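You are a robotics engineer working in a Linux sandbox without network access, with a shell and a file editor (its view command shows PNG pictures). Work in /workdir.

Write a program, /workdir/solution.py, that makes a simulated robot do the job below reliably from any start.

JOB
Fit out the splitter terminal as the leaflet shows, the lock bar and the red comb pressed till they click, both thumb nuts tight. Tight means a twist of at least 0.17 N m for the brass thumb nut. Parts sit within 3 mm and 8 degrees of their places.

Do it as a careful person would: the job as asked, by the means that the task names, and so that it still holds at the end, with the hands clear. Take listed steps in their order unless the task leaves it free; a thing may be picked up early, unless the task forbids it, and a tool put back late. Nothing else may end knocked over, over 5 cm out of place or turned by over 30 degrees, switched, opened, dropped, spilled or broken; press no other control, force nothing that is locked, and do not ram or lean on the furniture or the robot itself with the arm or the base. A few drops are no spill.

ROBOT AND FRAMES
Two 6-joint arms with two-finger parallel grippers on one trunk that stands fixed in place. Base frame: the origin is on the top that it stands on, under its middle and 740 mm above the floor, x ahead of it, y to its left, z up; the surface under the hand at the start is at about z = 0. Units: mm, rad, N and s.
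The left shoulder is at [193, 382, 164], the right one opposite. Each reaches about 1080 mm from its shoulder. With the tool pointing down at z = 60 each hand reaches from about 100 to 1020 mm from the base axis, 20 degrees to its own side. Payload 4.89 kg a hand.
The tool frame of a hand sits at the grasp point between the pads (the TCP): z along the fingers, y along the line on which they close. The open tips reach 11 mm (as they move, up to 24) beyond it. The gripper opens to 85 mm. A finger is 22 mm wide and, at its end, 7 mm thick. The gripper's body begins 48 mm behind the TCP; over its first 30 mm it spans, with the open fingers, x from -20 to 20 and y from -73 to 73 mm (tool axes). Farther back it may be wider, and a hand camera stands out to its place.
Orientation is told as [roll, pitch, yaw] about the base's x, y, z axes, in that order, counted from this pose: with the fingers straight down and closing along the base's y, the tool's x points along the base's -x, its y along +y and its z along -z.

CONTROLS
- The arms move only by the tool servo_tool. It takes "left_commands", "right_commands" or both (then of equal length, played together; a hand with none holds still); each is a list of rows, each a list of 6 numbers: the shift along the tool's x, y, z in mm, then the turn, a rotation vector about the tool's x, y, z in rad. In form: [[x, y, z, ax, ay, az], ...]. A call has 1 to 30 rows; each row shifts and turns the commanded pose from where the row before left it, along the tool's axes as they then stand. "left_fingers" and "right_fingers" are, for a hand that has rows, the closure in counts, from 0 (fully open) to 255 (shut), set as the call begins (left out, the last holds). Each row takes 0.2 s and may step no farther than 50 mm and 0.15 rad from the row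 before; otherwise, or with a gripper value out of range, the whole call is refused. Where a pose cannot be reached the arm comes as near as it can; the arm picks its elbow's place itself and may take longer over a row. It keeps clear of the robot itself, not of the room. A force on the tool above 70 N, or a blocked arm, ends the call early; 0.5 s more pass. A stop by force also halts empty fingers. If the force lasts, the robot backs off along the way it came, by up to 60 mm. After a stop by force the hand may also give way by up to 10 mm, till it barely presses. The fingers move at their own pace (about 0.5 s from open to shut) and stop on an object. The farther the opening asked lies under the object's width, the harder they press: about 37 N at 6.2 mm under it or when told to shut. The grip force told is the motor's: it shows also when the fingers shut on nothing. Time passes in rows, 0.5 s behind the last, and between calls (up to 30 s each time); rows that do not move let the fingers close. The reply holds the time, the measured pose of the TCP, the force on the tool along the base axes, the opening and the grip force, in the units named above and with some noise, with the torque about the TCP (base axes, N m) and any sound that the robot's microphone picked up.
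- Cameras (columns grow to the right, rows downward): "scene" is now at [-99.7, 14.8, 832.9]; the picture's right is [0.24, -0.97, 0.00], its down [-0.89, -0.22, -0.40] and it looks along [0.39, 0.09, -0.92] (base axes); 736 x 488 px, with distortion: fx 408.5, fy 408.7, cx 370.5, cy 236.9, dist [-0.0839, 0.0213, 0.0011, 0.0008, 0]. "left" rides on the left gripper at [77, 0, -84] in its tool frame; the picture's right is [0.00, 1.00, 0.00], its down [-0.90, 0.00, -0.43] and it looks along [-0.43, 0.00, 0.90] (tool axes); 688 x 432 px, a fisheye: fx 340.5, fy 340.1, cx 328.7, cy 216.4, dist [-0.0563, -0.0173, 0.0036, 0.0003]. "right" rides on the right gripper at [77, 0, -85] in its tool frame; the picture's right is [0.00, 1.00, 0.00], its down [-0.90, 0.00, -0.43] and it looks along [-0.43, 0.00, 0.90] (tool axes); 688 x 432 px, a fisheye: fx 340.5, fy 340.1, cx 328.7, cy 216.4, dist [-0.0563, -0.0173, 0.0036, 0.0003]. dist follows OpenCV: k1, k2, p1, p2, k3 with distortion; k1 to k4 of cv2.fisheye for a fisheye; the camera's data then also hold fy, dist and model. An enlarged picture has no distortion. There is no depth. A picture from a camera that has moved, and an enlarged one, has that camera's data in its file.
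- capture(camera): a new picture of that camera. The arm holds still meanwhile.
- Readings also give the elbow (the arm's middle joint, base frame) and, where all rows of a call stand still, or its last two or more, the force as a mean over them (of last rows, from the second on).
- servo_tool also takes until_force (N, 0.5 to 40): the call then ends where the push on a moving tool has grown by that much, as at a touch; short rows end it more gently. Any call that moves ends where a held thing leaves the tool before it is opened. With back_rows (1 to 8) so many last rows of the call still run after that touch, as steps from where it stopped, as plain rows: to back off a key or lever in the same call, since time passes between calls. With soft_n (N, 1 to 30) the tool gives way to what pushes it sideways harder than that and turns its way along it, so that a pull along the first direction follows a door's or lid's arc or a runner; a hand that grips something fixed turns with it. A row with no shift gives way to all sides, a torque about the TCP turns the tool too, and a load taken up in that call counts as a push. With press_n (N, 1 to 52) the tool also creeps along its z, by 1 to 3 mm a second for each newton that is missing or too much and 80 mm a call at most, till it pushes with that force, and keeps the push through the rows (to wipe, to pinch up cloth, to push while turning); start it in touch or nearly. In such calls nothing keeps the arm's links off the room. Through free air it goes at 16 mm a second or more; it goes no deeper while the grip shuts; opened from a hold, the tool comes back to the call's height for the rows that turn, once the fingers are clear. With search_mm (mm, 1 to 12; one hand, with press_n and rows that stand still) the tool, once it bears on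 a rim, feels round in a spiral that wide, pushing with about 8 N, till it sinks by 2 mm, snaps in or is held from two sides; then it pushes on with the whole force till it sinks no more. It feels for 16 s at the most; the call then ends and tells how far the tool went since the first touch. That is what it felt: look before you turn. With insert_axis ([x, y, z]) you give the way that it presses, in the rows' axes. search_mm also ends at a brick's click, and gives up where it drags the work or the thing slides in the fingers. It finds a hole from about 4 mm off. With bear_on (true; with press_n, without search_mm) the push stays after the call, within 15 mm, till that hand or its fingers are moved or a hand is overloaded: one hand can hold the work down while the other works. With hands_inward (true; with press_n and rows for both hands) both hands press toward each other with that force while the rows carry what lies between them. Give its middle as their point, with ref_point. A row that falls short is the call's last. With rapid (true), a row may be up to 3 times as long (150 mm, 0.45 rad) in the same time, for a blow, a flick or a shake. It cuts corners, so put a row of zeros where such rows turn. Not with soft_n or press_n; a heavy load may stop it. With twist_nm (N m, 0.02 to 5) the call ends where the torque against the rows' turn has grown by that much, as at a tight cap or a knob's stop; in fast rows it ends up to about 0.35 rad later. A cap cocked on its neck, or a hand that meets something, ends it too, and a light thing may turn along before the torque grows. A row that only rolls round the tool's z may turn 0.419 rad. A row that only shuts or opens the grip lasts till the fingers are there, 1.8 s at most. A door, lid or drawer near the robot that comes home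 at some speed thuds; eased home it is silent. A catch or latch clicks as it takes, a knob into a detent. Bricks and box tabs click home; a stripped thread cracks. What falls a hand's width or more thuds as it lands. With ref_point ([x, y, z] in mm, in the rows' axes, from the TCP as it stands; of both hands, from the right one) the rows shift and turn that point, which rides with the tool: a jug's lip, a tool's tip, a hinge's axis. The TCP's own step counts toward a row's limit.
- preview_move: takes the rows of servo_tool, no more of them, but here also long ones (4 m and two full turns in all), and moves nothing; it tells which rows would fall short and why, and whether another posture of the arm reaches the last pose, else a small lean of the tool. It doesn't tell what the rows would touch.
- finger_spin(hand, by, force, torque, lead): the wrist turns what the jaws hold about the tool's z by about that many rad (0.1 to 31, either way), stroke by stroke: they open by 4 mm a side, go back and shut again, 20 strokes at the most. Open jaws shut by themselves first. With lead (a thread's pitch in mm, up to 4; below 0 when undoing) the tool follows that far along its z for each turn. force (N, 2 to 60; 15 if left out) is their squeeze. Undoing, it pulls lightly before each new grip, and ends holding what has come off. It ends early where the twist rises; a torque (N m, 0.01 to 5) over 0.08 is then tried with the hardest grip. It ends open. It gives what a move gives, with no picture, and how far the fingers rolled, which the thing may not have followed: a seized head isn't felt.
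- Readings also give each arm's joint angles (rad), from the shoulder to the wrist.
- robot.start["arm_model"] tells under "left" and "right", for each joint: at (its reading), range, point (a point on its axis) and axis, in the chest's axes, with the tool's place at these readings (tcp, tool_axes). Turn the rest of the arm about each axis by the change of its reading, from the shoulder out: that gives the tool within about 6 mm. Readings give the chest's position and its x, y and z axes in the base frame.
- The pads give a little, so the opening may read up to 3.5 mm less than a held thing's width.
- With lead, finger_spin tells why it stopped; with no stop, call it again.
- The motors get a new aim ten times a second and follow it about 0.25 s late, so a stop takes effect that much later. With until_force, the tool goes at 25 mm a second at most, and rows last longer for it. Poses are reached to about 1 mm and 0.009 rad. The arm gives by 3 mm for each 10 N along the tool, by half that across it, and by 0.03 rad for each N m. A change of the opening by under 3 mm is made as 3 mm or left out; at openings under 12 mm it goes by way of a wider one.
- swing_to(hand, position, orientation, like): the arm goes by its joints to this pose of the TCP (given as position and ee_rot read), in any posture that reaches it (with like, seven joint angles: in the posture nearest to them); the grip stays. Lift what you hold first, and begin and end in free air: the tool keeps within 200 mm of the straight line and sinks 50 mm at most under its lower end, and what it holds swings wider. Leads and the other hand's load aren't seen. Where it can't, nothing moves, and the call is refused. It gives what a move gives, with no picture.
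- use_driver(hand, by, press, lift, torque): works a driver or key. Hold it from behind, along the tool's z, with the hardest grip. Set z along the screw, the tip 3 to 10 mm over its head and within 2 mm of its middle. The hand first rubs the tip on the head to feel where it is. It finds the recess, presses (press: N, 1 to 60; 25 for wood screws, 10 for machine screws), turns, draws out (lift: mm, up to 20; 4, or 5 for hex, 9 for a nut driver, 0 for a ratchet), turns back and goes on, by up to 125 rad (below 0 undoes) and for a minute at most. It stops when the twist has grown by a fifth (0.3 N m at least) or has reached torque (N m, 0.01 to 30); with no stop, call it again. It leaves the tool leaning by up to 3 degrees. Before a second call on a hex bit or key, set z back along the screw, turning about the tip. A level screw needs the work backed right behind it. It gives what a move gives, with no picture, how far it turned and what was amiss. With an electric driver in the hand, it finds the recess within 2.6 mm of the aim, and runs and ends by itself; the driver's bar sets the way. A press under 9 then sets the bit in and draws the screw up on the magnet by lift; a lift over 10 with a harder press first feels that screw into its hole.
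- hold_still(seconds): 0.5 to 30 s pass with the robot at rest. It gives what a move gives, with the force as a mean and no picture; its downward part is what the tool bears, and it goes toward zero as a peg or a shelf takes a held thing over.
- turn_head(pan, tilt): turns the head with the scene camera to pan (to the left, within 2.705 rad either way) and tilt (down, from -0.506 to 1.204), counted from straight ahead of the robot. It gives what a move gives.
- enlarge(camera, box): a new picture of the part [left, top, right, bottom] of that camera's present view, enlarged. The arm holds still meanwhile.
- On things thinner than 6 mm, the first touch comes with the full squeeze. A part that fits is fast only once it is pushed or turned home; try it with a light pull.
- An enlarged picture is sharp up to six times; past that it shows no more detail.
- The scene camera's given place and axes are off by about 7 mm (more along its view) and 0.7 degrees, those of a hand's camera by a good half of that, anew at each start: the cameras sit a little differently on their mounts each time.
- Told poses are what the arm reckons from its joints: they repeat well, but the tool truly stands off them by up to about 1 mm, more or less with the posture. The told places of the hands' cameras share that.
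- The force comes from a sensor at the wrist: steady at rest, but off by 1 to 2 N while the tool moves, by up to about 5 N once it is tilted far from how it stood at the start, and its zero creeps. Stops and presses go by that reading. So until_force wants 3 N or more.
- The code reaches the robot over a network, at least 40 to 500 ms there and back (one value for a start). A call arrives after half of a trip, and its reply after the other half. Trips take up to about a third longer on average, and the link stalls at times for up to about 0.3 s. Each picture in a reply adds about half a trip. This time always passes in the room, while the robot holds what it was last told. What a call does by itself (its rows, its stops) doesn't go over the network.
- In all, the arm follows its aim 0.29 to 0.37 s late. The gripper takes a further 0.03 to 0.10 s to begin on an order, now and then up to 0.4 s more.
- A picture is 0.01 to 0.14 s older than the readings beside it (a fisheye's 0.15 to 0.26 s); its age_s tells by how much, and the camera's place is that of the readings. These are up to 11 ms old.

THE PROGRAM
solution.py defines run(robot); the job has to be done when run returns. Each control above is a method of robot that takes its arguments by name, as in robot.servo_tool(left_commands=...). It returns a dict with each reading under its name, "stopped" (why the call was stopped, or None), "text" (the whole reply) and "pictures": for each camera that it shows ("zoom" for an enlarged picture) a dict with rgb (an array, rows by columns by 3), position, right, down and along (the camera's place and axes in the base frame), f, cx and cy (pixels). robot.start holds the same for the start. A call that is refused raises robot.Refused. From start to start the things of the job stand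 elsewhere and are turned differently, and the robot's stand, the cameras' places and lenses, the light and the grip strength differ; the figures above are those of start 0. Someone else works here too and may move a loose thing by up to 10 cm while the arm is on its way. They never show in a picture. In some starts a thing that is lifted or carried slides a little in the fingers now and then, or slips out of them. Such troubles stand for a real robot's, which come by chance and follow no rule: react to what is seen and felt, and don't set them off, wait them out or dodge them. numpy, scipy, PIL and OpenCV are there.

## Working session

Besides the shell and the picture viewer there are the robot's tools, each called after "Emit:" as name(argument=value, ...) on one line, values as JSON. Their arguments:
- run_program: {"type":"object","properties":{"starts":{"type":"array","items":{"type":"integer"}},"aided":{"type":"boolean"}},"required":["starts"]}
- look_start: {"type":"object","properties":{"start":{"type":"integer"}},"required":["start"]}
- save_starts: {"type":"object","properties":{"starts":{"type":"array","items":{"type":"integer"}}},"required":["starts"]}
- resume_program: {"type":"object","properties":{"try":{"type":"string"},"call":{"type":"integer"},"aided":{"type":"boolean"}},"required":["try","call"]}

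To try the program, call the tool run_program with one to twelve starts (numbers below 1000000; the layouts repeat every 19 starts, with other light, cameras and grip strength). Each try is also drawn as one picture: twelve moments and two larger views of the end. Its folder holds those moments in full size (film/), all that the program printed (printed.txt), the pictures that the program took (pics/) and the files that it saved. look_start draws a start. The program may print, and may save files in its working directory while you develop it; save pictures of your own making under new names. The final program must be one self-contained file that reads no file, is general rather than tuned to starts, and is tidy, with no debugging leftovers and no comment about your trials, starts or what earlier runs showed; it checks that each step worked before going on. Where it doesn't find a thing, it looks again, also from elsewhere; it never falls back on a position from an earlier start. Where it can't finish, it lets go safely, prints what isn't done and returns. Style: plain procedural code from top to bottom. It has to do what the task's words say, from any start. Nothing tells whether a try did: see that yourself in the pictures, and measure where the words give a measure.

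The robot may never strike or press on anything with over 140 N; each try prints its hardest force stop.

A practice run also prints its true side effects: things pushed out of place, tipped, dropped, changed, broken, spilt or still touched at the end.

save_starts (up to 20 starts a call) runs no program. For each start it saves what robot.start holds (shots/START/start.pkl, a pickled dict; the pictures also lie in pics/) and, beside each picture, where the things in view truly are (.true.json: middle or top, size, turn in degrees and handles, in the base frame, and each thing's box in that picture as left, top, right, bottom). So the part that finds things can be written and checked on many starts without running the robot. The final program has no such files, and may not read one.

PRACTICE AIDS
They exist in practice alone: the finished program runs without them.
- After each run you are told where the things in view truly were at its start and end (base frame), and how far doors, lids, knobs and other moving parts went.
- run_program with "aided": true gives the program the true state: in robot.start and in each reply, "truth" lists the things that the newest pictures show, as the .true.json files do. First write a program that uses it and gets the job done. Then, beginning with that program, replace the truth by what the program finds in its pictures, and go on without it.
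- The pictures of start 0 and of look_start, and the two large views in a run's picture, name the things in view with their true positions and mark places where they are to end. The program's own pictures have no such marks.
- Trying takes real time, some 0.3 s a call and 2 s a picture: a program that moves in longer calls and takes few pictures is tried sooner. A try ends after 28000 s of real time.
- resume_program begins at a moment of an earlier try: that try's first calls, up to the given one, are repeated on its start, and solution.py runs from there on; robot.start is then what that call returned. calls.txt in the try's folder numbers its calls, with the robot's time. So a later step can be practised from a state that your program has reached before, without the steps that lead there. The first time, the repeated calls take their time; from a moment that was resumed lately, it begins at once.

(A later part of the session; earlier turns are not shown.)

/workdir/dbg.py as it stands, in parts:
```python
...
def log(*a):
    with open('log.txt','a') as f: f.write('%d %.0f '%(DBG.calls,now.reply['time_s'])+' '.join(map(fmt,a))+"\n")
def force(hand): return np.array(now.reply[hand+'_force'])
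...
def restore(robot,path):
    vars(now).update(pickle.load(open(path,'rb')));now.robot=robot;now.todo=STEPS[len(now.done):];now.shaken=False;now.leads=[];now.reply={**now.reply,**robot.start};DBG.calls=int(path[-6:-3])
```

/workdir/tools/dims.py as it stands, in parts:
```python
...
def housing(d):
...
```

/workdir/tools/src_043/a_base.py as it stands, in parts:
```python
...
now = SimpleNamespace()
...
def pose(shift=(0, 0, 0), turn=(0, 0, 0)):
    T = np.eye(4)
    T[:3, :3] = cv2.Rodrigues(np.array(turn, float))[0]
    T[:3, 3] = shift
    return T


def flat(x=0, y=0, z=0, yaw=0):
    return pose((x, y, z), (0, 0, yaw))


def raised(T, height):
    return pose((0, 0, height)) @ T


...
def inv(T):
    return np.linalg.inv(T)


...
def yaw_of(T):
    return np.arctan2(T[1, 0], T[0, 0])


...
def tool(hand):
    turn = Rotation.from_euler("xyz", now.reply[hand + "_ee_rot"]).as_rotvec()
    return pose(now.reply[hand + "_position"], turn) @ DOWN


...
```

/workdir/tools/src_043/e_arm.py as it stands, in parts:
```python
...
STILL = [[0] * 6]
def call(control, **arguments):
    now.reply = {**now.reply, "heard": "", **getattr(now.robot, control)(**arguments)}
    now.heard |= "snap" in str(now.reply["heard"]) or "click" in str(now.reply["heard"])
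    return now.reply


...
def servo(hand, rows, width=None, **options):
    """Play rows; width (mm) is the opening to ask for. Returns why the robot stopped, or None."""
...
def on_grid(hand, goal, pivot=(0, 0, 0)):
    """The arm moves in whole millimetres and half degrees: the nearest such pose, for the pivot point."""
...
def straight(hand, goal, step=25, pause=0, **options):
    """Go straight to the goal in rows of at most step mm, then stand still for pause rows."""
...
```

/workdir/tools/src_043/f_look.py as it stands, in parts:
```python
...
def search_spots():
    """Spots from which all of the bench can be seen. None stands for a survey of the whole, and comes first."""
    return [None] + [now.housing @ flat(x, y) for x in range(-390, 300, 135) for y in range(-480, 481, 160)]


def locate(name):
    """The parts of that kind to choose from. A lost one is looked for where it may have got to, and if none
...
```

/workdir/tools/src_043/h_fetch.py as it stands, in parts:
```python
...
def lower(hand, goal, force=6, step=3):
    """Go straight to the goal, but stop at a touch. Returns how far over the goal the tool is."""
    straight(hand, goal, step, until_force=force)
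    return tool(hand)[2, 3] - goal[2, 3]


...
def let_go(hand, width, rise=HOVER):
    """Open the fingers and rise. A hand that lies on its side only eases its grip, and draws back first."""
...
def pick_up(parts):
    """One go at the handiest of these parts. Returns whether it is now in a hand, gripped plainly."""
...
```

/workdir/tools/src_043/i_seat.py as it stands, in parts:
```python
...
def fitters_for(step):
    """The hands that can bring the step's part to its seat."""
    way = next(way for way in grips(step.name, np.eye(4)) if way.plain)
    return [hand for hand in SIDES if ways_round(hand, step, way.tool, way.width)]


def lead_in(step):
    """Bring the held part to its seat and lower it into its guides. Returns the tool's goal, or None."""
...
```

```bash
cd /workdir; cat src/b_models.py src/h_fetch.py
```

```text
# ---------------------------------------------------------------- shapes of the things

def rect(x0, x1, y0, y1, z):
    return [(x0, y0, z), (x1, y0, z), (x1, y1, z), (x0, y1, z)]


def ring(x, y, r, z, corners=32):
    return [(x + r * np.cos(a), y + r * np.sin(a), z)
            for a in np.arange(corners) * 2 * np.pi / corners]


def box(x0, x1, y0, y1, z0, z1):
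    return rect(x0, x1, y0, y1, z0) + rect(x0, x1, y0, y1, z1)


def rod(x, y, r, z0, z1):
    return ring(x, y, r, z0) + ring(x, y, r, z1)


def both(solids):
    return solids + [np.array(s) * (1, -1, 1) for s in solids]


def four(solids):
    return both(solids + [np.array(s) * (-1, 1, 1) for s in solids])


def shape(solids, marks=()):
    """Edges of convex solids and of outlines drawn on them (anticlockwise), with the faces at each edge."""
    ends, faces, owner, hulls = [], [], [], []
    for k, solid in enumerate(solids):
        hull = ConvexHull(solid)
        hulls.append(np.unique(hull.equations.round(6), axis=0))
        for f, (corners, neighbours) in enumerate(zip(hull.simplices, hull.neighbors)):
            for c, g in enumerate(neighbours):
                a, b = hull.equations[f, :3], hull.equations[g, :3]
                if g > f and a @ b < 0.9999:
                    ends.append(hull.points[np.delete(corners, c)])
                    faces.append((a, b))
                    owner.append(k)
    for mark in map(np.array, marks):
        facing = unit(np.cross(mark, np.roll(mark, -1, axis=0)).sum(0)) if len(mark) > 2 else (0, 0, 1)
        for a, b in zip(mark, np.roll(mark, 1, axis=0)):
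            ends.append((a, b))
            faces.append((facing, (0, 0, 0)))
            owner.append(-1)
    return SimpleNamespace(ends=np.array(ends, float), faces=np.array(faces, float), owner=np.array(owner),
                           sharp=np.array([np.dot(a, b) < 0.9 for a, b in faces]), hulls=hulls, solids=solids)


def housing_shape():
    """Origin on the bench between the two studs, x toward the back wall, y to the left."""
    solids = both([
        rod(0, 58, 2.95, 5, 53) + ring(0, 58, 2, 53.9),                              # stud
        rod(0, 105, 6, 5, 13.8) + ring(0, 105, 4, 16.8),                             # peg
        rod(-83, 129.1, 2, 24.5, 31.8) + ring(-83, 129.1, 1.2, 33.3),                # pin
        box(-112, 65, 137.3, 139.5, 5, 31),                                          # side wall
        box(62, 65, 53.5, 137.3, 5, 29) + rect(62.45, 64.55, 54.65, 137.3, 31),      # back wall
        box(62, 65, 36.5, 53.5, 5, 14.8)])                                           # notch
    solids += four([
        box(23.55, 26.95, 24.1, 40.5, 5, 9) + rect(24.6, 26.95, 24.1, 40.5, 10.8),   # brackets
        box(12.1, 26.95, 40.5, 43.9, 5, 9) + rect(12.1, 26.95, 41.55, 43.9, 10.8)])
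    solids += [box(62, 65, -36.5, 36.5, 5, 29) + rect(62.45, 64.55, -35.35, 35.35, 31),
               box(-115.1, -112.1, -137.3, 137.3, 5, 10.6),                          # front wall
               box(-87.95, -78.05, -135.2, 135.2, 5, 14.1)]                          # port rail
    solids += both([box(-87.95, -78.05, 123.5, 135.2, 14.1, 24.5)])
    solids += [box(-87.95, -78.05, y - 2.5, y + 2.5, 14.1, 24.5) for y in (-84, -42, 0, 42, 84)]
    for port in (21, 63, 105):
        jaws = four([box(1.9, 4.95, 13.3, 18.5, 14.1, 22.6) + rect(3, 4.95, 14.45, 18.5, 24.5)])
        solids += both([jaw + np.array((-83, port, 0)) for jaw in jaws])
    return shape(solids)


def slab(x, y, z0, z1):
    return box(-x, x, -y, y, z0, z1)


def holes(x, r, z):
    return [ring(-x, 0, r, z), ring(x, 0, r, z)]


def underside(marks):
    return [np.array(mark)[::-1] for mark in marks]


def part_kind(solids, marks=(), turns=True, tip=2.5, widths=None, shifts=(0,), near=None, whole=None):
    """Origin in the middle of the underside, x the long way. It is held across y (or across x, if a
    second width is given), with the finger tips that far over its underside, at one of the shifts.
    near is a finer shape for close pictures, whole the shape from all sides."""
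    kind = shape(solids, marks)
    kind.size, kind.turns, kind.tip, kind.shifts = np.vstack(solids).max(0), turns, tip, shifts
    kind.widths, kind.near, kind.whole = widths or (2 * kind.size[1],), near or kind, whole or near or kind
    return kind


HOUSING = housing_shape()
TABS = shape(both([box(24, 50, 139, 163, 0, 9), box(-86, -60, 139, 163, 0, 9)]))
HOUSING_FLOOR = [box(-115, 65, -139.5, 139.5, 0, 4.2)] + TABS.solids
SHELL = shape([box(-115, -112, -139.5, 139.5, 0, 10.6), box(-112, 65, -139.5, 139.5, 0, 31),
               box(24, 50, -163, 163, 0, 8), box(-86, -60, -163, 163, 0, 8)])
ADAPTER = part_kind([slab(12.7, 13.5, 0, 9.2), box(12.7, 17.2, -1.2, 1.2, 0, 9.2),
                     box(-17.2, -12.7, -1.2, 1.2, 0, 9.2)], widths=(27, 34.4))
COMB_PITCH = 23 / 6
COMB_TEETH = COMB_PITCH * np.arange(-3, 4)[:, None] + (-0.5, 0.5)
GROMMET = both([box(-12, 12, 1.9, 7, 0, 16)]) + [slab(8.1, 1.9, 2, 16)]
KINDS = {
    "green adapter": ADAPTER,
    "blue adapter": ADAPTER,
    "lock bar": part_kind([slab(135, 6, 0, 10)], holes(129.5, 2.4, 10), shifts=(48, 70, 95, 122),
                          whole=shape([slab(135, 6, 0, 10)], holes(129.5, 2.4, 10) + underside(holes(129.5, 2.4, 0)))),
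    "grommet": part_kind(GROMMET, tip=5, widths=(14, 24), whole=shape(GROMMET, [
        carry(flat(yaw=yaw) @ pose((0, -7, 9), (np.pi / 2, 0, 0)), ring(0, 0, 4.7, 0, 16)) for yaw in (0, np.pi)])),
    "drum": part_kind([rod(0, 0, 26, 18.5, 20), rod(0, 0, 23, 0, 18.5)],
                      [ring(0, 0, r, 20) for r in (21, 10, 6.4)] + underside([ring(0, 0, 7, 0)]), turns=False, tip=9),
    "splitter": part_kind([slab(40, 23, 0, 14)], [rect(-30.2, 30.2, -16.2, 16.2, 14)], tip=4, shifts=(0, 22, -22)),
    "spacer": part_kind([ring(0, 0, 8, 17.3) + [(0, 0, 13)]],       # its top alone: the side mirrors the bench
                        [ring(0, 0, 4.2, 18), ring(0, 0, 3.3, 17.3)], turns=False, tip=6,
                        whole=shape([rod(0, 0, 8, 0, 18)], [ring(0, 0, 3.8, 18)] + underside([ring(0, 0, 3.8, 0)]))),
    "cassette": part_kind(
        both([box(-70, 70, 25, 28, 0, 11.3)]) + [box(67, 70, -25, 25, 0, 11.3), box(-70, -67, -25, 25, 0, 11.3),
                                                 slab(67, 25, 0, 2), rod(58, 0, 7, 2, 11.3), rod(-58, 0, 7, 2, 11.3)]
        + four([box(20.6, 23.1, 7, 15, 2, 6.7), box(12, 20.6, 12.6, 15, 2, 6.7)]), holes(58, 3.5, 11.3),
        tip=3, shifts=(0, 25, -25, 50, -50)),
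    "comb": part_kind([slab(20, 12, 0, 7.5)], tip=3.5, widths=(24, 40),
                      near=shape([slab(20, 12, 0, 4)] + [box(-20, 20, *sides, 4, 7.5) for sides in COMB_TEETH]),
                      whole=shape([slab(20, 12, 0, 7.5)],
                                  [[(-20, y, 7.5), (20, y, 7.5)] for y in COMB_TEETH.ravel()[1:-1]])),
    "cover": part_kind([slab(70, 28, 0, 3), slab(12, 6, 3, 14) + rect(-11, 11, -5, 5, 15)], holes(58, 3.5, 3),
                       tip=5.5, widths=(12, 24)),
    "thumb nut": part_kind([rod(0, 0, 12.2, 5.5, 18)], [ring(0, 0, 3.3, 18)], turns=False, tip=7, widths=(24.8,),
                           whole=shape([rod(0, 0, 12.2, 5.5, 18), rod(0, 0, 8, 0, 5.5)],
                                       [ring(0, 0, 3.3, 18)] + underside([ring(0, 0, 3.3, 0)])))}
BAR_ENDS = shape([], holes(129.5, 2.4, 10) + [[(x, -6, 10), (x, 6, 10)] for x in (-135, 135)])
LEAFLET = shape([box(0, 310, -210, 210, -3, 0)],
                [rect(7, 94.5, -202, 202, 0), rect(7, 94.5, -40.5, 121.5, 0), rect(11, 77, -172.5, -69, 0)])
LEAFLET_LEAN = pose(turn=(0, -1.06, 0))


# ---------------------------------------------------------------- taking a part

def lower(hand, goal, force=6, step=3):
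    """Go straight to the goal, but stop at a touch. Returns how far over the goal the tool is."""
    straight(hand, goal, step, until_force=force)
    return tool(hand)[2, 3] - goal[2, 3]


def holding():
    """Whether the part that was gripped is still between the fingers."""
    return now.held is not None and abs(opening(now.held.hand) - now.held.width + 1) < 3.5


def let_go(hand, width, rise=HOVER):
    """Open the fingers and rise. A hand that lies on its side only eases its grip, and draws back first."""
    if abs(tool(hand)[2, 1]) > 0.4:
        servo(hand, STILL, min(width, opening(hand) + 5))
        straight(hand, tool(hand) @ flat(z=-25), 5)
    servo(hand, STILL, width)
    now.held = None
    straight(hand, raised(tool(hand), rise))


def strike_off(part):
    now.parts = [p for p in now.parts if p is not part]
    now.fallen = None


def lose(name, place):
    """A part has been let go of, or has got away, at about that pose: it has to be looked for."""
    now.last_seen[name] = place
    now.shaken |= apart(place, now.housing) < 220
    now.leads = [spot for spot in now.leads if apart(spot, place) > 30] + [flat(*place[:2, 3])]


def give_up_on(part):
    """The part is not what or where it seemed to be."""
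    strike_off(part)
    now.ghosts.append(part)
    if part.name in missing():
        lose(part.name, part.pose)


def look_closely(part, hand):
    """From over the part: is it there? Its place and those of its neighbours are corrected."""
    reach = max(KINDS[part.name].size[0] + 20, 100)
    view, area = snap(hand, part.pose, slab(reach, 100, 0, 20)), area_round(part.pose, reach + 30, reach + 30)
    T = settle(part.name, dict(view, screens=view["screens"] + [(SHELL, now.housing)]), part.pose, 8, 0.1)
    quality = confirmed(part.name, view, T)
    seen = note_parts(scan(view, area, wanted()) + [(quality, part.name, T)] * int(quality > 0.55), 0.7)
    show("look", view, [(KINDS[p.name], p.pose) for p in seen])  # DEV
    log("look", part.name, quality, part.quality)  # DEV
    return any(p is part for p in seen)


def close_reaches(view, T):
    reach = max(3.0, 0.8 * zoom(view, T))
    return reach, reach, 0.6 * reach, 3, 2.5


def fit_load(view, starts, radius, sigma):
    """The held part near one of these poses: how well the picture agrees, and its pose in the tool frame."""
    name, T = now.held.name, tool(now.held.hand)
    model, reaches = KINDS[name].near, close_reaches(view, T)
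    sigma = (*sigma, 0.005 * KINDS[name].turns + 1e-4)
    there = fit(model, view, search(model, view, [T @ start for start in starts], radius, 0.5), sigma, reaches)
    if name == "lock bar" and radius[0] > 2:
        there = fit(model, view, along_bar(view, there, 24), sigma, reaches)
    return agreement(model, view, there, 2), inv(T) @ there


def sight_grip():
    """Measure how the part sits in the fingers while it still stands where it lay."""
    held = now.held
    x, y, z = KINDS[held.name].size
    view = snap(held.hand, tool(held.hand) @ held.pose, slab(x + 45, y + 45, 0, z))
    quality, seen = fit_load(view, [held.pose], (6, 1.5), (2, 0.7, 0.4, 0.003, 0.003))
    log("  grip", six_of(inv(held.pose) @ seen) * np.repeat((1, 1000), 3), quality)  # DEV
    show("grip", view, [(KINDS[held.name].near, tool(held.hand) @ seen)])  # DEV
    if quality > 0.25:
        held.pose = held.gripped = seen


def take(part, grip):
    """Come down on the part, grip it and lift it. Returns whether the hand holds it."""
    hand, goal, flat_part = grip.hand, part.pose @ grip.tool, lies_flat(part.pose)
    if not straight(hand, goal @ flat(z=-25), width=grip.open, pause=1, until_force=12):
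        lower(hand, on_grid(hand, goal), 8, 5)
    short = np.linalg.norm((tool(hand) - goal)[:3, 3])
    if short < 2.5:
        straight(hand, on_grid(hand, goal), pause=1)
        asked = max(0, grip.width - (7 if flat_part else 13))
        servo(hand, STILL, asked)
        held = inv(grip.tool @ twist(six_of(inv(goal) @ tool(hand)) * (1, 0, 1, 0, 1, 0)))
        if grip.plain and not KINDS[part.name].turns:
            held = held @ flat(yaw=yaw_of(grip.tool @ DOWN))
        width = grip.width if flat_part else max(opening(hand) + 1, asked + 7)
        now.held = SimpleNamespace(name=part.name, hand=hand, pose=held, gripped=held, width=width)
        log("take", part.name, hand, grip.plain, "short", short, "width", opening(hand), now.reply[hand + "_grip_force"], force(hand))  # DEV
        if not holding():
            now.ghosts.append(part)
        elif grip.plain:
            sight_grip()
        careful = {} if flat_part else {"until_force": 25}
        free = holding() and not now.heard      # a part that has just clicked in must not be pulled
        if free and not straight(hand, raised(tool(hand), HOVER), 16, **careful) and holding():
            now.leads, now.unsearched = [], search_spots()
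            return True
    log("take failed", part.name, short, opening(hand), now.reply["stopped"])  # DEV
    if holding():
        lower(hand, goal, 4)
    let_go(hand, grip.open)
    return False


def put_down(place):
    """Carry the held part to that pose on the bench and let go of it as it touches. Without a place or
    a way there, it is lowered where it is. Returns whether all went as planned."""
    held, hand = now.held, now.held.hand
    there = place is not None and travel(hand, raised(place @ inv(held.gripped), HOVER))
    if holding():
        goal = place @ inv(held.gripped) if there else raised(tool(hand), -(tool(hand) @ held.gripped)[2, 3])
        short = lower(hand, raised(goal, -4), 4) - 4
        now.spoilt += [place] * int(there and short > 5)
        there = there and abs(short) < 2.5
        log("put down", (tool(hand) @ held.pose)[:2, 3], short, there, now.reply["stopped"])  # DEV
    there = there and holding()
    if not (there and lies_flat(place)):
        lose(held.name, tool(hand) @ held.pose)
    let_go(hand, held.width + 14, HOVER if holding() else 10)
    return there


def put_aside():
    """Free the hand: a part that it still holds goes back on the bench. Either way it is looked for anew."""
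    held, hand = now.held, now.held.hand
    straight(hand, raised(tool(hand), max(0, HOVER + 4 - (tool(hand) @ held.pose)[2, 3])), 10, until_force=25)
    part = SimpleNamespace(name=held.name, pose=tool(hand) @ held.pose)
    grip = SimpleNamespace(hand=hand, tool=inv(held.gripped), width=held.width, open=held.width + 14)
    put_down(next_place(part, grip) if holding() else None)
    lose(held.name, tool(hand) @ held.pose)


def hand_over():
    """Pass the lock bar to the other hand, which takes it a quarter turn nearer to its top.
    Returns whether that worked."""
    giver, taker, old = now.held.hand, other(now.held.hand), inv(now.held.pose)
    roll, x = bar_roll("lock bar", old), carry(old, UP * tip_depth(12))[0]
    step, width, balls = np.sign(roll), 12 if roll % 2 else 10, hand_balls(36)
    side = flat(x - np.copysign(115, x), 0, 5) @ pose(turn=((roll - step) * np.pi / 2, 0, 0))
    holds = [side @ flat(0, 0, -3.5, yaw) @ DOWN @ flat(z=-tip_depth(width)) for yaw in (0, np.pi)]
    places = [flat(ahead, aside, 170, k * np.pi / 4) @ pose(turn=((step / 2 - roll) * np.pi / 2, 0, 0))
              for ahead in (300, 360) for aside in (0, -90, 90) for k in range(8)]

    def room(place, new):
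        return min(room_left(hand, [place @ mine, place @ mine @ flat(z=-60)], balls, place @ theirs).min()
                   for hand, mine, theirs in ((giver, old, new), (taker, new, old)))

    place, new = max(itertools.product(places, holds), key=lambda option: room(*option))
    log("hand over", roll, room(place, new), place[:3, 3], yaw_of(place))  # DEV
    if room(place, new) < 0 or not (travel(giver, place @ old) and holding()):
        return False
    if travel(taker, place @ new @ flat(z=-60), 36):
        if not straight(taker, tool(giver) @ now.held.pose @ new, 5, pause=1, until_force=10):
            servo(taker, STILL, 0)
        if abs(opening(taker) - width + 1) < 3.5:
            now.held = SimpleNamespace(name="lock bar", hand=taker, pose=inv(new), gripped=inv(new), width=width)
    log("handed", opening(taker), force(taker), force(giver))  # DEV
    free = other(now.held.hand)
    servo(free, STILL, 36)
    straight(free, tool(free) @ flat(z=-60), 10)
    return rest(free) and free == giver and holding()


def slide(part, touch, place):
    """Set the shut fingers on the part and slide it to that place. Returns whether they met it."""
    hand, goal = touch.hand, part.pose @ touch.tool
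    straight(hand, goal @ flat(z=-25), width=0, pause=1, until_force=12)
    straight(hand, raised(goal, 8), pause=1, until_force=12)
    touched = abs(lower(hand, raised(goal, -5), 4, 2) - 5) < 3.5
    if touched:
        straight(hand, raised(tool(hand), -2))
        log("slide", tool(hand)[2, 3] - goal[2, 3], force(hand), part.pose[:2, 3], place[:2, 3])  # DEV
        straight(hand, place @ inv(part.pose) @ tool(hand), 5, until_force=15)
        part.pose = flat(*(tool(hand) - goal)[:2, 3]) @ part.pose
        log("slid", force(hand), now.reply["stopped"])  # DEV
    straight(hand, raised(tool(hand), HOVER))
    return touched


def come_over(part, grip):
    """Bring the hand over the part and look at it from there. Returns the grip as corrected, or None."""
    hand, before = grip.hand, part.pose
    if not (rest(other(hand)) and travel(hand, hover_over(before @ grip.tool), grip.open)):
        log("no way", part.name, now.reply["stopped"])  # DEV
        return None
    servo(hand, STILL)
    if part is now.fallen:
        return grip
    if not look_closely(part, hand):
        log("not there", part.name, before[:2, 3])  # DEV
        give_up_on(part)
        return None
    ways = [way for way in ways_for(part) if way.plain >= grip.plain and bool(way.width) == bool(grip.width)
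            and near_pose(tool(hand), hover_over(part.pose @ way.tool), 12, 0.2)]
    return with_room(part, ways, part.pose, [hand])


def fetch(part, grip):
    """One go at a part: take it, or else move it to where it can be taken plainly. Returns False at a hitch."""
    before, roll = part.pose, abs(bar_roll(part.name, grip.tool)) if grip.width else 0
    if not (grip.plain or roll) and next_place(part, grip) is None:
        log("no place", part.name)  # DEV
        return False
    grip = come_over(part, grip)
    if grip is None:
        log("moved", part.name, before[:2, 3], part.pose[:2, 3])  # DEV
        return apart(before, part.pose) > 3
    place = None if grip.plain or roll else next_place(part, grip)
    if place is None and not (grip.plain or roll):
        return False
    strike_off(part)
    worked = take(part, grip) if grip.width else slide(part, grip, place)
    if not worked or not (grip.width or lies_flat(part.pose)):
        lose(part.name, part.pose)
    elif not grip.width:
        now.parts.append(part)
    elif roll:
        worked = all(hand_over() for _ in range(roll))
        put_aside()
    elif not grip.plain and put_down(place) and lies_flat(place):
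        now.parts.append(SimpleNamespace(name=part.name, pose=flattened(place), quality=1))
    return worked


def pick_up(parts):
    """One go at the handiest of these parts. Returns whether it is now in a hand, gripped plainly."""
    choice = choose_grip(parts)
    if choice is None:
        log("no grip", [p.pose[:3, 3] for p in parts])  # DEV
        for part in parts:
            give_up_on(part)
        return False
    goal = choice.part.pose @ choice.grip.tool
    if not choice.grip.plain or choice.pan or choice.slack: log("choice", choice.grip.hand, choice.grip.width, choice.grip.open, choice.cost, "lean", np.arccos(-goal[2, 2]), choice.pan, choice.slack)  # DEV
    now.slack = choice.slack
    if not (turn_head(choice.pan) and fetch(choice.part, choice.grip)):
        now.failed.append((choice.grip, goal))
    return now.held is not None
```

```bash
cd /workdir; cat dbg.py | head -70; cat > exp.py <<'EOF'
def run(robot):
    restore(robot,'/workdir/runs/043_start110/cp381.pk')
    step=now.todo[0];now.heard, now.slack, now.failed = False, 0, []
    now.unsearched, now.fitters = search_spots(), fitters_for(step)
    while not pick_up(locate(step.name)): pass
    hand=now.held.hand;goal=lead_in(step);base=tool(hand)
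    print('axes',base[:3,:3].round(3).tolist(),'housing',now.housing[:3,3],yaw_of(now.housing))
    def state(tag):
        print(tag,(tool(hand)-goal)[:3,3].round(2),'yaw %.1f'%(1000*yaw_of(tool(hand)@inv(goal))),force(hand),now.reply[hand+'_moment'])
    state('base')
    straight(hand,raised(tool(hand),6),pause=3);state('up')
    for axis in (0,1,5):
        for d in (1,1,1,-1,-1,-1,-1,-1,-1,1,1,1):
            row=[0]*6;row[axis]=d*(1 if axis<3 else np.radians(1))
            servo(hand,[row]+STILL*3);state('axis %d %d'%(axis,d))
    lower(hand,raised(tool(hand),-9),10,2);state('down')
    let_go(hand,20)
EOF
./mk
```

```text
import pickle,os,resource
np.set_printoptions(precision=2,suppress=True,linewidth=190)
DBG=SimpleNamespace(n=0,calls=0,lines=[])
def fmt(a): return '%.2f'%a if isinstance(a,float) else ' '.join(str(a).split()).replace('[ ','[').replace(": the force on the tool changed by as much as was asked; the commanded pose now lies on the row's line, as far along as the tool got",'')
def log(*a):
    with open('log.txt','a') as f: f.write('%d %.0f '%(DBG.calls,now.reply['time_s'])+' '.join(map(fmt,a))+"\n")
def force(hand): return np.array(now.reply[hand+'_force'])
def keep(v,tag): pickle.dump({k:x for k,x in v.items() if not isinstance(k,tuple)},open(tag+'.pkl','wb'))
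def show(tag,view,items):
    DBG.n+=1;im=(255*(view['rgb'][...,::-1]/255.)**.6).astype(np.uint8).copy()
    for model,T in items:
        o=edge_matches(model,view,T,5,5)
        if o:
            for (u,v),d,w in zip(o.uv-o.off[:,None]*o.normal,o.off,o.weight): cv2.circle(im,(int(u*16),int(v*16)),14,(0,255,0) if abs(d)<2 and w>.1 else (0,0,255),-1,cv2.LINE_AA,4)
    cv2.imwrite('d%03d_%s.jpg'%(DBG.calls,tag),im);keep(dict(view,items=[T for m,T in items],tools={h:tool(h) for h in SIDES}),'d%03d_%s'%(DBG.calls,tag))
_call=call
def call(control,**arguments):
    DBG.calls+=1;r=_call(control,**arguments)
    if 'heard' in r['text'] or 'sound' in r['text']: log('  TEXT',[l for l in r['text'].split('\n') if 'heard' in l or 'sound' in l])
    if r['stopped'] and 'as much as was asked' not in r['text'] and control!='finger_spin': log('  STOP',[l for l in r['text'].split('\n') if l.startswith('stopped')])
    with open('texts.txt','a') as f: f.write('#%d %s %s\n%s\n'%(DBG.calls,control,{k:(v if 'commands' not in k else (len(v),np.sum(v,0))) for k,v in arguments.items()},r['text']))
    return r
def checkpoint():
    pickle.dump({k:v for k,v in vars(now).items() if k not in('robot','views','found')},open('cp%03d.pk'%DBG.calls,'wb'));log('CHECKPOINT',resource.getrusage(0).ru_maxrss//1024)
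def restore(robot,path):
    vars(now).update(pickle.load(open(path,'rb')));now.robot=robot;now.todo=STEPS[len(now.done):];now.shaken=False;now.leads=[];now.reply={**now.reply,**robot.start};DBG.calls=int(path[-6:-3])
```

Emit:
resume_program(try="043_start110", call=381, aided=true)

```text
start 110: the program ran to its end; ended at 896 s after 54 calls; force stops 0; side effects: none; picture: runs/048_start110/film.png
truly, at the start (base frame, mm): black splitter block middle [150.0, 162.0, 7.0], turned 117.0 degrees; green duplex adapter middle [254.0, 270.0, 5.0], turned 89.0 degrees; green duplex adapter middle [154.0, 56.0, 5.0], turned -151.0 degrees; green duplex adapter middle [488.0, 305.0, 5.0], turned 162.0 degrees; green duplex adapter middle [278.0, 168.0, 5.0], turned -73.0 degrees; blue duplex adapter middle [354.0, 136.0, 5.0], turned -4.0 degrees; blue duplex adapter middle [370.0, 190.0, 5.0], turned 119.0 degrees; routing drum middle [484.0, 197.0, 10.0], turned -170.0 degrees; cable grommet middle [296.0, 357.0, 8.0], turned -41.0 degrees; tray spacer middle [139.0, -93.0, 9.0], turned 48.0 degrees; routing drum middle [389.0, 368.0, 10.0], turned -127.0 degrees; cable grommet middle [404.0, 115.0, 8.0], turned 2.0 degrees; tray spacer middle [417.0, -490.0, 9.0], turned -75.0 degrees; cream splice cassette middle [229.0, -360.0, 6.0], turned 75.0 degrees; clear cassette cover middle [356.0, -344.0, 8.0], turned -88.0 degrees; orange lock bar middle [454.0, -35.0, 5.0], turned -90.0 degrees
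truly, at the end (base frame, mm): black splitter block middle [335.0, -70.0, 11.0], turned 90.0 degrees; green duplex adapter middle [252.0, -91.0, 19.0], turned -90.0 degrees; green duplex adapter middle [252.0, -7.0, 19.0], turned 90.0 degrees; green duplex adapter middle [252.0, -49.0, 19.0], turned -90.0 degrees; green duplex adapter middle [252.0, 35.0, 19.0], turned -90.0 degrees; blue duplex adapter middle [252.0, -133.0, 19.0], turned 90.0 degrees; blue duplex adapter middle [252.0, -175.0, 19.0], turned -90.0 degrees; routing drum middle [336.0, -175.0, 14.0], turned 166.0 degrees; cable grommet middle [399.0, -115.0, 22.0], turned 90.0 degrees; routing drum middle [335.0, 34.0, 14.0], turned -37.0 degrees; cable grommet middle [399.0, -25.0, 22.0], turned 90.0 degrees; cream splice cassette middle [335.0, -70.0, 27.0], turned 90.0 degrees; clear cassette cover middle [335.0, -70.0, 40.0], turned -90.0 degrees; orange lock bar middle [252.0, -70.0, 29.0], turned -90.0 degrees; brass thumb nut middle [158.0, -142.0, 9.0], turned -36.0 degrees; brass thumb nut middle [449.0, -419.0, 9.0], turned -50.0 degrees
.2  5.  -0.4] [0.38, -0.05, 0.0]
axis 0 -1 [ 0.01 -0.42  5.89] yaw -1.3 [-0.1  1.4  0. ] [0.43, -0.05, 0.01]
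axis 0 -1 [ 0.01 -0.32  5.79] yaw -3.3 [-0.3 -1.3 -0.2] [0.25, -0.04, 0.01]
axis 0 -1 [-0.09  0.78  5.99] yaw -3.3 [-0.2 -1.2 -0.8] [0.15, -0.03, 0.0]
axis 0 -1 [0.01 1.28 5.39] yaw -1.3 [-0.4 -3.3 -0.2] [0.12, -0.08, 0.01]
axis 0 -1 [0.01 1.28 5.69] yaw -1.3 [-0.7 -5.7 -1.4] [0.14, -0.14, 0.02]
axis 0 -1 [0.01 1.48 5.29] yaw -3.3 [-0.6 -9.2  0.1] [0.1, -0.06, 0.0]
axis 0 1 [0.01 1.28 5.69] yaw -3.3 [ 0.5 -6.2 -1.8] [0.15, 0.05, 0.0]
axis 0 1 [0.01 1.28 5.59] yaw -3.3 [ 0.4 -2.2 -0.4] [0.21, 0.05, 0.0]
axis 0 1 [0.01 0.28 5.59] yaw -3.3 [-0.2 -1.7 -0.7] [0.23, -0.02, 0.0]
axis 1 1 [-0.59  0.18  5.39] yaw -1.3 [ 1.7 -2.4 -0.8] [0.27, -0.08, 0.05]
axis 1 1 [-0.99  0.08  6.19] yaw -1.3 [ 4.1 -2.4 -1.2] [0.36, -0.09, 0.05]
axis 1 1 [-1.09  0.08  6.19] yaw -1.3 [ 6.9 -2.4 -1. ] [0.34, -0.16, 0.07]
axis 1 -1 [-1.09  0.08  6.29] yaw -1.3 [ 7.  -2.1 -0.6] [0.3, -0.15, 0.06]
axis 1 -1 [-0.99  0.08  6.29] yaw -1.3 [ 4.  -2.5 -0.7] [0.34, -0.13, 0.04]
axis 1 -1 [-0.89  0.18  6.19] yaw -1.3 [ 0.8 -2.3 -0.2] [0.3, 0.01, 0.04]
axis 1 -1 [0.31 0.28 6.19] yaw -3.3 [ 0.3 -1.3 -0.5] [0.15, 0.06, 0.02]
axis 1 -1 [1.01 0.48 5.79] yaw -1.3 [-3.3 -2.  -0.3] [0.18, 0.13, 0.05]
axis 1 -1 [1.21 0.48 5.69] yaw -1.3 [-6.4 -2.3  0.6] [0.21, 0.22, 0.04]
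axis 1 1 [1.11 0.48 5.69] yaw -1.3 [-3.6 -2.1 -0.1] [0.21, 0.16, 0.04]
axis 1 1 [0.91 0.48 5.59] yaw -1.3 [-0.3 -1.8 -0.4] [0.21, 0.05, 0.06]
axis 1 1 [-0.09  0.48  5.49] yaw -3.3 [ 0.3 -1.7 -0.6] [0.22, 0.04, 0.01]
axis 5 1 [0.11 0.18 6.09] yaw -15.3 [ 1.2 -1.9 -0.5] [0.26, 0.05, 0.08]
axis 5 1 [0.11 0.28 6.09] yaw -29.3 [ 1.  -2.4  0.1] [0.28, 0.07, 0.76]
axis 5 1 [0.11 0.38 6.09] yaw -46.3 [ 0.5 -2.8  0.5] [0.3, 0.01, 1.06]
axis 5 -1 [0.11 0.38 6.09] yaw -38.3 [ 0.7 -2.4  0. ] [0.3, 0.08, 0.49]
axis 5 -1 [0.11 0.48 5.99] yaw -22.3 [ 1.1 -1.7 -0.6] [0.24, 0.17, 0.05]
axis 5 -1 [0.11 0.48 5.89] yaw -4.3 [ 1.2 -1.4 -0.3] [0.21, 0.18, 0.01]
axis 5 -1 [0.11 0.48 5.79] yaw 14.7 [ 0.2 -1.6 -0.2] [0.23, 0.07, -0.25]
axis 5 -1 [0.11 0.38 5.79] yaw 30.7 [ 0.2 -1.3 -0.3] [0.23, 0.11, -0.78]
axis 5 -1 [0.11 0.28 5.79] yaw 53.7 [ 0.2 -1.4  0.2] [0.23, 0.12, -1.03]
axis 5 1 [0.21 0.18 5.79] yaw 38.7 [ 0.3 -1.3  0.4] [0.17, 0.08, -0.52]
axis 5 1 [0.21 0.08 5.79] yaw 22.7 [ 1.2 -2.   0.1] [0.26, 0.18, -0.14]
axis 5 1 [0.21 0.08 5.59] yaw 3.7 [ 0.3 -2.1  0.1] [0.29, 0.05, 0.0]
down [0.41 0.68 0.19] yaw 3.7 [ 0.5 -2.1  0.9] [0.32, 0.07, 0.02]
```

```bash
cd /workdir; cat > exp.py <<'EOF'
def run(robot):
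    restore(robot,'/workdir/runs/043_start110/cp381.pk')
    step=now.todo[0];now.heard, now.slack, now.failed = False, 0, []
    now.unsearched, now.fitters = search_spots(), fitters_for(step)
    while not pick_up(locate(step.name)): pass
    hand=now.held.hand;goal=lead_in(step);base=tool(hand)
    def sweep(x,y,n): return [[s*x,s*y,0,0,0,0] for s in [1]*n+[-1]*2*n+[1]*n]
    methods={'y4p6':(sweep(0,1,4),6),'y4x4p6':(sweep(0,1,4)+sweep(1,0,4),6),'x4y4p4':(sweep(1,0,4)+sweep(0,1,4),4)}
    def true():
        r=call('capture',camera=hand);t=r['truth'];t=t['things'] if isinstance(t,dict) else t
        return [(x['centre'][2],x['tilt']) for x in t if 'cover' in x['name']]
    def z(): return (tool(hand)-goal)[2,3]
    for dx,dy,a in [(-1,0,0),(1,0,0),(0,1,0),(0,-1,0),(1,1,0),(-1,1,0),(1,-1,0),(-1,-1,0),(0,0,.018),(0,0,-.018),(-1,1,.009),(1,-1,-.009),(2,0,0),(0,2,0),(0,-2,0)]:
        out=[]
        for name,(m,p) in methods.items():
            straight(hand,raised(tool(hand),5),pause=1)
            straight(hand,on_grid(hand,pose((dx,dy,5))@base@flat(yaw=a)),pause=2)
            lower(hand,raised(tool(hand),-9),10,2);w=z()
            s=servo(hand,m+STILL,press_n=p)
            out.append('%s %.1f>%.1f %s %s'%(name,w,z(),true(),str(s or '')[31:70]))
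        log(dx,dy,a,' | '.join(out))
    let_go(hand,20)
EOF
./mk
```

```text
(no output)
```

Emit:
resume_program(try="043_start110", call=381, aided=true)

```text
start 110: the program ran to its end; ended at 1360 s after 271 calls; force stops 0; side effects: none; picture: runs/049_start110/film.png
truly, at the start (base frame, mm): black splitter block middle [150.0, 162.0, 7.0], turned 117.0 degrees; green duplex adapter middle [254.0, 270.0, 5.0], turned 89.0 degrees; green duplex adapter middle [154.0, 56.0, 5.0], turned -151.0 degrees; green duplex adapter middle [488.0, 305.0, 5.0], turned 162.0 degrees; green duplex adapter middle [278.0, 168.0, 5.0], turned -73.0 degrees; blue duplex adapter middle [354.0, 136.0, 5.0], turned -4.0 degrees; blue duplex adapter middle [370.0, 190.0, 5.0], turned 119.0 degrees; routing drum middle [484.0, 197.0, 10.0], turned -170.0 degrees; cable grommet middle [296.0, 357.0, 8.0], turned -41.0 degrees; tray spacer middle [139.0, -93.0, 9.0], turned 48.0 degrees; routing drum middle [389.0, 368.0, 10.0], turned -127.0 degrees; cable grommet middle [404.0, 115.0, 8.0], turned 2.0 degrees; tray spacer middle [417.0, -490.0, 9.0], turned -75.0 degrees; cream splice cassette middle [229.0, -360.0, 6.0], turned 75.0 degrees; clear cassette cover middle [356.0, -344.0, 8.0], turned -88.0 degrees; orange lock bar middle [454.0, -35.0, 5.0], turned -90.0 degrees
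truly, at the end (base frame, mm): black splitter block middle [335.0, -70.0, 11.0], turned 90.0 degrees; green duplex adapter middle [252.0, -91.0, 19.0], turned -90.0 degrees; green duplex adapter middle [252.0, -7.0, 19.0], turned 90.0 degrees; green duplex adapter middle [252.0, -49.0, 19.0], turned -90.0 degrees; green duplex adapter middle [252.0, 35.0, 19.0], turned -90.0 degrees; blue duplex adapter middle [252.0, -133.0, 19.0], turned 90.0 degrees; blue duplex adapter middle [252.0, -175.0, 19.0], turned -90.0 degrees; routing drum middle [336.0, -175.0, 14.0], turned 166.0 degrees; cable grommet middle [399.0, -115.0, 22.0], turned 90.0 degrees; routing drum middle [335.0, 34.0, 14.0], turned -37.0 degrees; cable grommet middle [399.0, -25.0, 22.0], turned 90.0 degrees; cream splice cassette middle [335.0, -70.0, 27.0], turned 90.0 degrees; clear cassette cover middle [335.0, -71.0, 40.0], turned -90.0 degrees; orange lock bar middle [252.0, -70.0, 29.0], turned -90.0 degrees; brass thumb nut middle [158.0, -142.0, 9.0], turned -36.0 degrees; brass thumb nut middle [449.0, -419.0, 9.0], turned -50.0 degrees
```

```bash
cd /workdir; tail -18 runs/049_start110/log.txt | cut -c1-220
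```

```text
393 824 load [-0.04 0. 0.12 0.1 0.07 -0.97] 0.55 [-0.0, 0.1, 0.1, 0.55] [-0.1, 0.9, -1.4, 0.55] [-0.1, 0.2, 0.2, 0.56] [-0.1, 0.9, -2.7, 0.56]
393 824 seat [-0.71 0.21 0. 0.84 0.18 0.38]
395 830 insert cover miss [0.43 0.24 3.15] short 0.61 [0.1 -2.5 1.3] stopped in row 14 (right hand)
412 865 -1 0 0 y4p6 0.6>0.2 [(41.0, 0)] | y4x4p6 0.6>-0.2 [(41.0, 0)] | x4y4p4 0.7>-0.1 [(41.0, 0)]
429 900 1 0 0 y4p6 0.9>0.8 [(42.0, 0)] | y4x4p6 0.5>-0.6 [(41.0, 0)] | x4y4p4 0.4>-0.6 [(41.0, 0)]
446 936 0 1 0 y4p6 0.2>0.1 [(42.0, 0)] | y4x4p6 0.2>-1.1 [(41.0, 0)] | x4y4p4 -0.2>-1.2 [(41.0, 0)]
463 970 0 -1 0 y4p6 -1.3>-1.4 [(41.0, 0)] | y4x4p6 -0.8>-1.8 [(41.0, 0)] | x4y4p4 -1.3>-1.9 [(41.0, 0)]
480 1005 1 1 0 y4p6 -1.5>-2.1 [(41.0, 0)] | y4x4p6 -1.7>-2.3 [(41.0, 0)] | x4y4p4 -1.8>-2.6 [(41.0, 0)]
497 1040 -1 1 0 y4p6 -1.6>-2.6 [(41.0, 0)] | y4x4p6 -1.5>-2.1 [(41.0, 0)] | x4y4p4 -1.0>-2.6 [(41.0, 1)]
514 1076 1 -1 0 y4p6 -1.6>-2.9 [(41.0, 0)] | y4x4p6 -2.3>-3.0 [(41.0, 0)] | x4y4p4 -2.2>-3.3 [(41.0, 0)]
531 1110 -1 -1 0 y4p6 -2.2>-3.1 [(41.0, 0)] | y4x4p6 -0.7>-3.1 [(41.0, 0)] | x4y4p4 -1.8>-2.3 [(42.0, 0)]
548 1146 0 0 0.02 y4p6 -1.3>-2.3 [(42.0, 0)] | y4x4p6 -0.6>-2.6 [(41.0, 0)] | x4y4p4 -2.0>-3.2 [(41.0, 0)]
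565 1181 0 0 -0.02 y4p6 -1.6>-3.1 [(41.0, 0)] | y4x4p6 -1.3>-2.6 [(41.0, 0)] | x4y4p4 -2.4>-2.7 [(41.0, 0)]
582 1215 -1 1 0.01 y4p6 -0.7>-2.2 [(42.0, 1)] | y4x4p6 0.0>-2.2 [(42.0, 0)] | x4y4p4 5.8>-3.1 [(41.0, 0)]
599 1251 1 -1 -0.01 y4p6 -2.2>-3.1 [(41.0, 0)] | y4x4p6 -2.1>-2.6 [(41.0, 0)] | x4y4p4 -2.1>-2.7 [(41.0, 1)]
616 1286 2 0 0 y4p6 -1.4>-3.4 [(41.0, 0)] | y4x4p6 -1.7>-2.2 [(42.0, 0)] | x4y4p4 -2.0>-2.4 [(41.0, 1)]
633 1321 0 2 0 y4p6 -1.3>-2.8 [(41.0, 0)] | y4x4p6 -0.6>-2.7 [(41.0, 0)] | x4y4p4 -1.1>-2.3 [(42.0, 0)]
650 1356 0 -2 0 y4p6 -1.1>-2.2 [(42.0, 0)] | y4x4p6 -1.4>-3.2 [(41.0, 0)] | x4y4p4 -2.0>-3.1 [(41.0, 0)]
```

```bash
cd /workdir; cat > exp.py <<'EOF'
def run(robot):
    restore(robot,'/workdir/runs/043_start110/cp381.pk')
    step=now.todo[0];now.heard, now.slack, now.failed = False, 0, []
    now.unsearched, now.fitters = search_spots(), fitters_for(step)
    while not pick_up(locate(step.name)): pass
    hand=now.held.hand;goal=lead_in(step);base=on_grid(hand,goal)
    def sweep(x,y,n): return [[s*x,s*y,0,0,0,0] for s in [1]*n+[-1]*2*n+[1]*n]
    methods={'y4x4p6':(sweep(0,1,4)+sweep(1,0,4),6),'x4y4p4':(sweep(1,0,4)+sweep(0,1,4),4),'xyxyp4':(2*(sweep(1,0,3)+sweep(0,1,3)),4)}
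    def true():
        r=call('capture',camera=hand);t=r['truth'];t=t['things'] if isinstance(t,dict) else t
        return [(x['centre'][2],x['tilt']) for x in t if 'cover' in x['name']]
    def z(): return (tool(hand)-goal)[2,3]
    for dx,dy,a in [(-1,0,0),(1,0,0),(0,1,0),(0,-1,0),(1,1,0),(-1,1,0),(1,-1,0),(-1,-1,0),(0,0,.018),(0,0,-.018),(-1,1,.009),(1,-1,-.009),(2,0,0),(0,2,0),(0,-2,0)]:
        out=[]
        for name,(m,p) in methods.items():
            straight(hand,raised(tool(hand),5),pause=1)
            straight(hand,on_grid(hand,pose((dx,dy,5))@base@flat(yaw=a)),pause=2)
            lower(hand,raised(tool(hand),-9),10,2);w=z()
            s=servo(hand,m+STILL,press_n=p);w1=z()
            servo(hand,STILL*2,20);t=true()
            out.append('%s %.1f>%.1f %s %s'%(name,w,w1,t,str(s or '')[31:70]))
            straight(hand,on_grid(hand,raised(base,t[0][0]-40 if t else 0)),pause=2);servo(hand,STILL*2,5)
        log(dx,dy,a,' | '.join(out))
    let_go(hand,20)
EOF
./mk
```

```text
(no output)
```

Emit:
resume_program(try="043_start110", call=381, aided=true)

```text
start 110: the program ran to its end; ended at 1694 s after 421 calls; force stops 0; side effects: none; picture: runs/050_start110/film.png
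truly, at the start (base frame, mm): black splitter block middle [150.0, 162.0, 7.0], turned 117.0 degrees; green duplex adapter middle [254.0, 270.0, 5.0], turned 89.0 degrees; green duplex adapter middle [154.0, 56.0, 5.0], turned -151.0 degrees; green duplex adapter middle [488.0, 305.0, 5.0], turned 162.0 degrees; green duplex adapter middle [278.0, 168.0, 5.0], turned -73.0 degrees; blue duplex adapter middle [354.0, 136.0, 5.0], turned -4.0 degrees; blue duplex adapter middle [370.0, 190.0, 5.0], turned 119.0 degrees; routing drum middle [484.0, 197.0, 10.0], turned -170.0 degrees; cable grommet middle [296.0, 357.0, 8.0], turned -41.0 degrees; tray spacer middle [139.0, -93.0, 9.0], turned 48.0 degrees; routing drum middle [389.0, 368.0, 10.0], turned -127.0 degrees; cable grommet middle [404.0, 115.0, 8.0], turned 2.0 degrees; tray spacer middle [417.0, -490.0, 9.0], turned -75.0 degrees; cream splice cassette middle [229.0, -360.0, 6.0], turned 75.0 degrees; clear cassette cover middle [356.0, -344.0, 8.0], turned -88.0 degrees; orange lock bar middle [454.0, -35.0, 5.0], turned -90.0 degrees
truly, at the end (base frame, mm): black splitter block middle [335.0, -70.0, 11.0], turned 90.0 degrees; green duplex adapter middle [252.0, -91.0, 19.0], turned -90.0 degrees; green duplex adapter middle [252.0, -7.0, 19.0], turned 90.0 degrees; green duplex adapter middle [252.0, -49.0, 19.0], turned -90.0 degrees; green duplex adapter middle [252.0, 35.0, 19.0], turned -90.0 degrees; blue duplex adapter middle [252.0, -133.0, 19.0], turned 90.0 degrees; blue duplex adapter middle [252.0, -175.0, 19.0], turned -90.0 degrees; routing drum middle [336.0, -175.0, 14.0], turned 166.0 degrees; cable grommet middle [399.0, -115.0, 22.0], turned 90.0 degrees; routing drum middle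 [335.0, 34.0, 14.0], turned -37.0 degrees; cable grommet middle [399.0, -25.0, 22.0], turned 90.0 degrees; tray spacer middle [335.0, -128.0, 13.0], turned 158.0 degrees; cream splice cassette middle [335.0, -70.0, 27.0], turned 90.0 degrees; clear cassette cover middle [335.0, -71.0, 40.0], turned -90.0 degrees; orange lock bar middle [252.0, -70.0, 29.0], turned -90.0 degrees; brass thumb nut middle [158.0, -142.0, 9.0], turned -36.0 degrees
```

```bash
cd /workdir; tail -16 runs/050_start110/log.txt | cut -c1-220
```

```text
395 830 insert cover miss [-0.24 -0.67 -0.33] short 0.13 [0.2 -3.1 2.3] stopped in row 14 (right hand)
422 888 -1 0 0 y4x4p6 0.8>0.0 [(40.0, 0)] | x4y4p4 -1.3>-2.4 [(40.0, 0)] | xyxyp4 0.7>-0.5 [(40.0, 0)]
449 945 1 0 0 y4x4p6 0.3>0.2 [(40.0, 0)] | x4y4p4 -1.3>-1.8 [(40.0, 0)] | xyxyp4 0.3>0.1 [(40.0, 0)]
476 1003 0 1 0 y4x4p6 1.7>0.3 [(40.0, 0)] | x4y4p4 -1.8>-2.3 [(40.0, 0)] | xyxyp4 -0.9>-2.3 [(40.0, 0)]
503 1060 0 -1 0 y4x4p6 -1.6>-1.7 [(40.0, 0)] | x4y4p4 -0.9>-2.1 [(40.0, 0)] | xyxyp4 -2.1>-2.2 [(40.0, 0)]
530 1118 1 1 0 y4x4p6 -0.3>-0.5 [(40.0, 0)] | x4y4p4 -0.6>-0.7 [(40.0, 0)] | xyxyp4 0.5>-0.6 [(40.0, 0)]
557 1175 -1 1 0 y4x4p6 1.1>0.0 [(40.0, 0)] | x4y4p4 -0.9>-1.2 [(40.0, 0)] | xyxyp4 0.8>-0.5 [(40.0, 0)]
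584 1233 1 -1 0 y4x4p6 0.4>0.0 [(41.0, 1)] | x4y4p4 -0.3>-0.7 [(40.0, 0)] | xyxyp4 0.9>-0.3 [(40.0, 0)]
611 1290 -1 -1 0 y4x4p6 -1.2>-1.7 [(40.0, 0)] | x4y4p4 -1.1>-2.4 [(40.0, 0)] | xyxyp4 -1.1>-1.3 [(40.0, 0)]
638 1346 0 0 0.02 y4x4p6 -0.7>-1.6 [(40.0, 0)] | x4y4p4 -0.8>-2.1 [(40.0, 0)] | xyxyp4 1.1>-0.1 [(40.0, 0)]
665 1403 0 0 -0.02 y4x4p6 0.6>-0.4 [(40.0, 0)] | x4y4p4 -0.5>-1.6 [(40.0, 0)] | xyxyp4 1.3>0.1 [(40.0, 0)]
692 1461 -1 1 0.01 y4x4p6 0.8>-0.3 [(40.0, 0)] | x4y4p4 -1.2>-2.4 [(41.0, 0)] | xyxyp4 0.9>-0.2 [(40.0, 0)]
719 1519 1 -1 -0.01 y4x4p6 0.0>-0.7 [(41.0, 1)] | x4y4p4 -0.2>-1.5 [(40.0, 0)] | xyxyp4 0.7>-0.5 [(40.0, 0)]
746 1577 2 0 0 y4x4p6 0.2>-0.9 [(40.0, 0)] | x4y4p4 -0.1>-0.1 [(41.0, 2)] | xyxyp4 0.0>-1.0 [(40.0, 0)]
773 1634 0 2 0 y4x4p6 -0.5>-1.3 [(40.0, 0)] | x4y4p4 -1.1>-2.7 [(40.0, 0)] | xyxyp4 0.1>0.0 [(40.0, 0)]
800 1692 0 -2 0 y4x4p6 0.7>-0.7 [(40.0, 0)] | x4y4p4 -0.6>-1.6 [(40.0, 0)] | xyxyp4 1.3>0.2 [(40.0, 0)]
```

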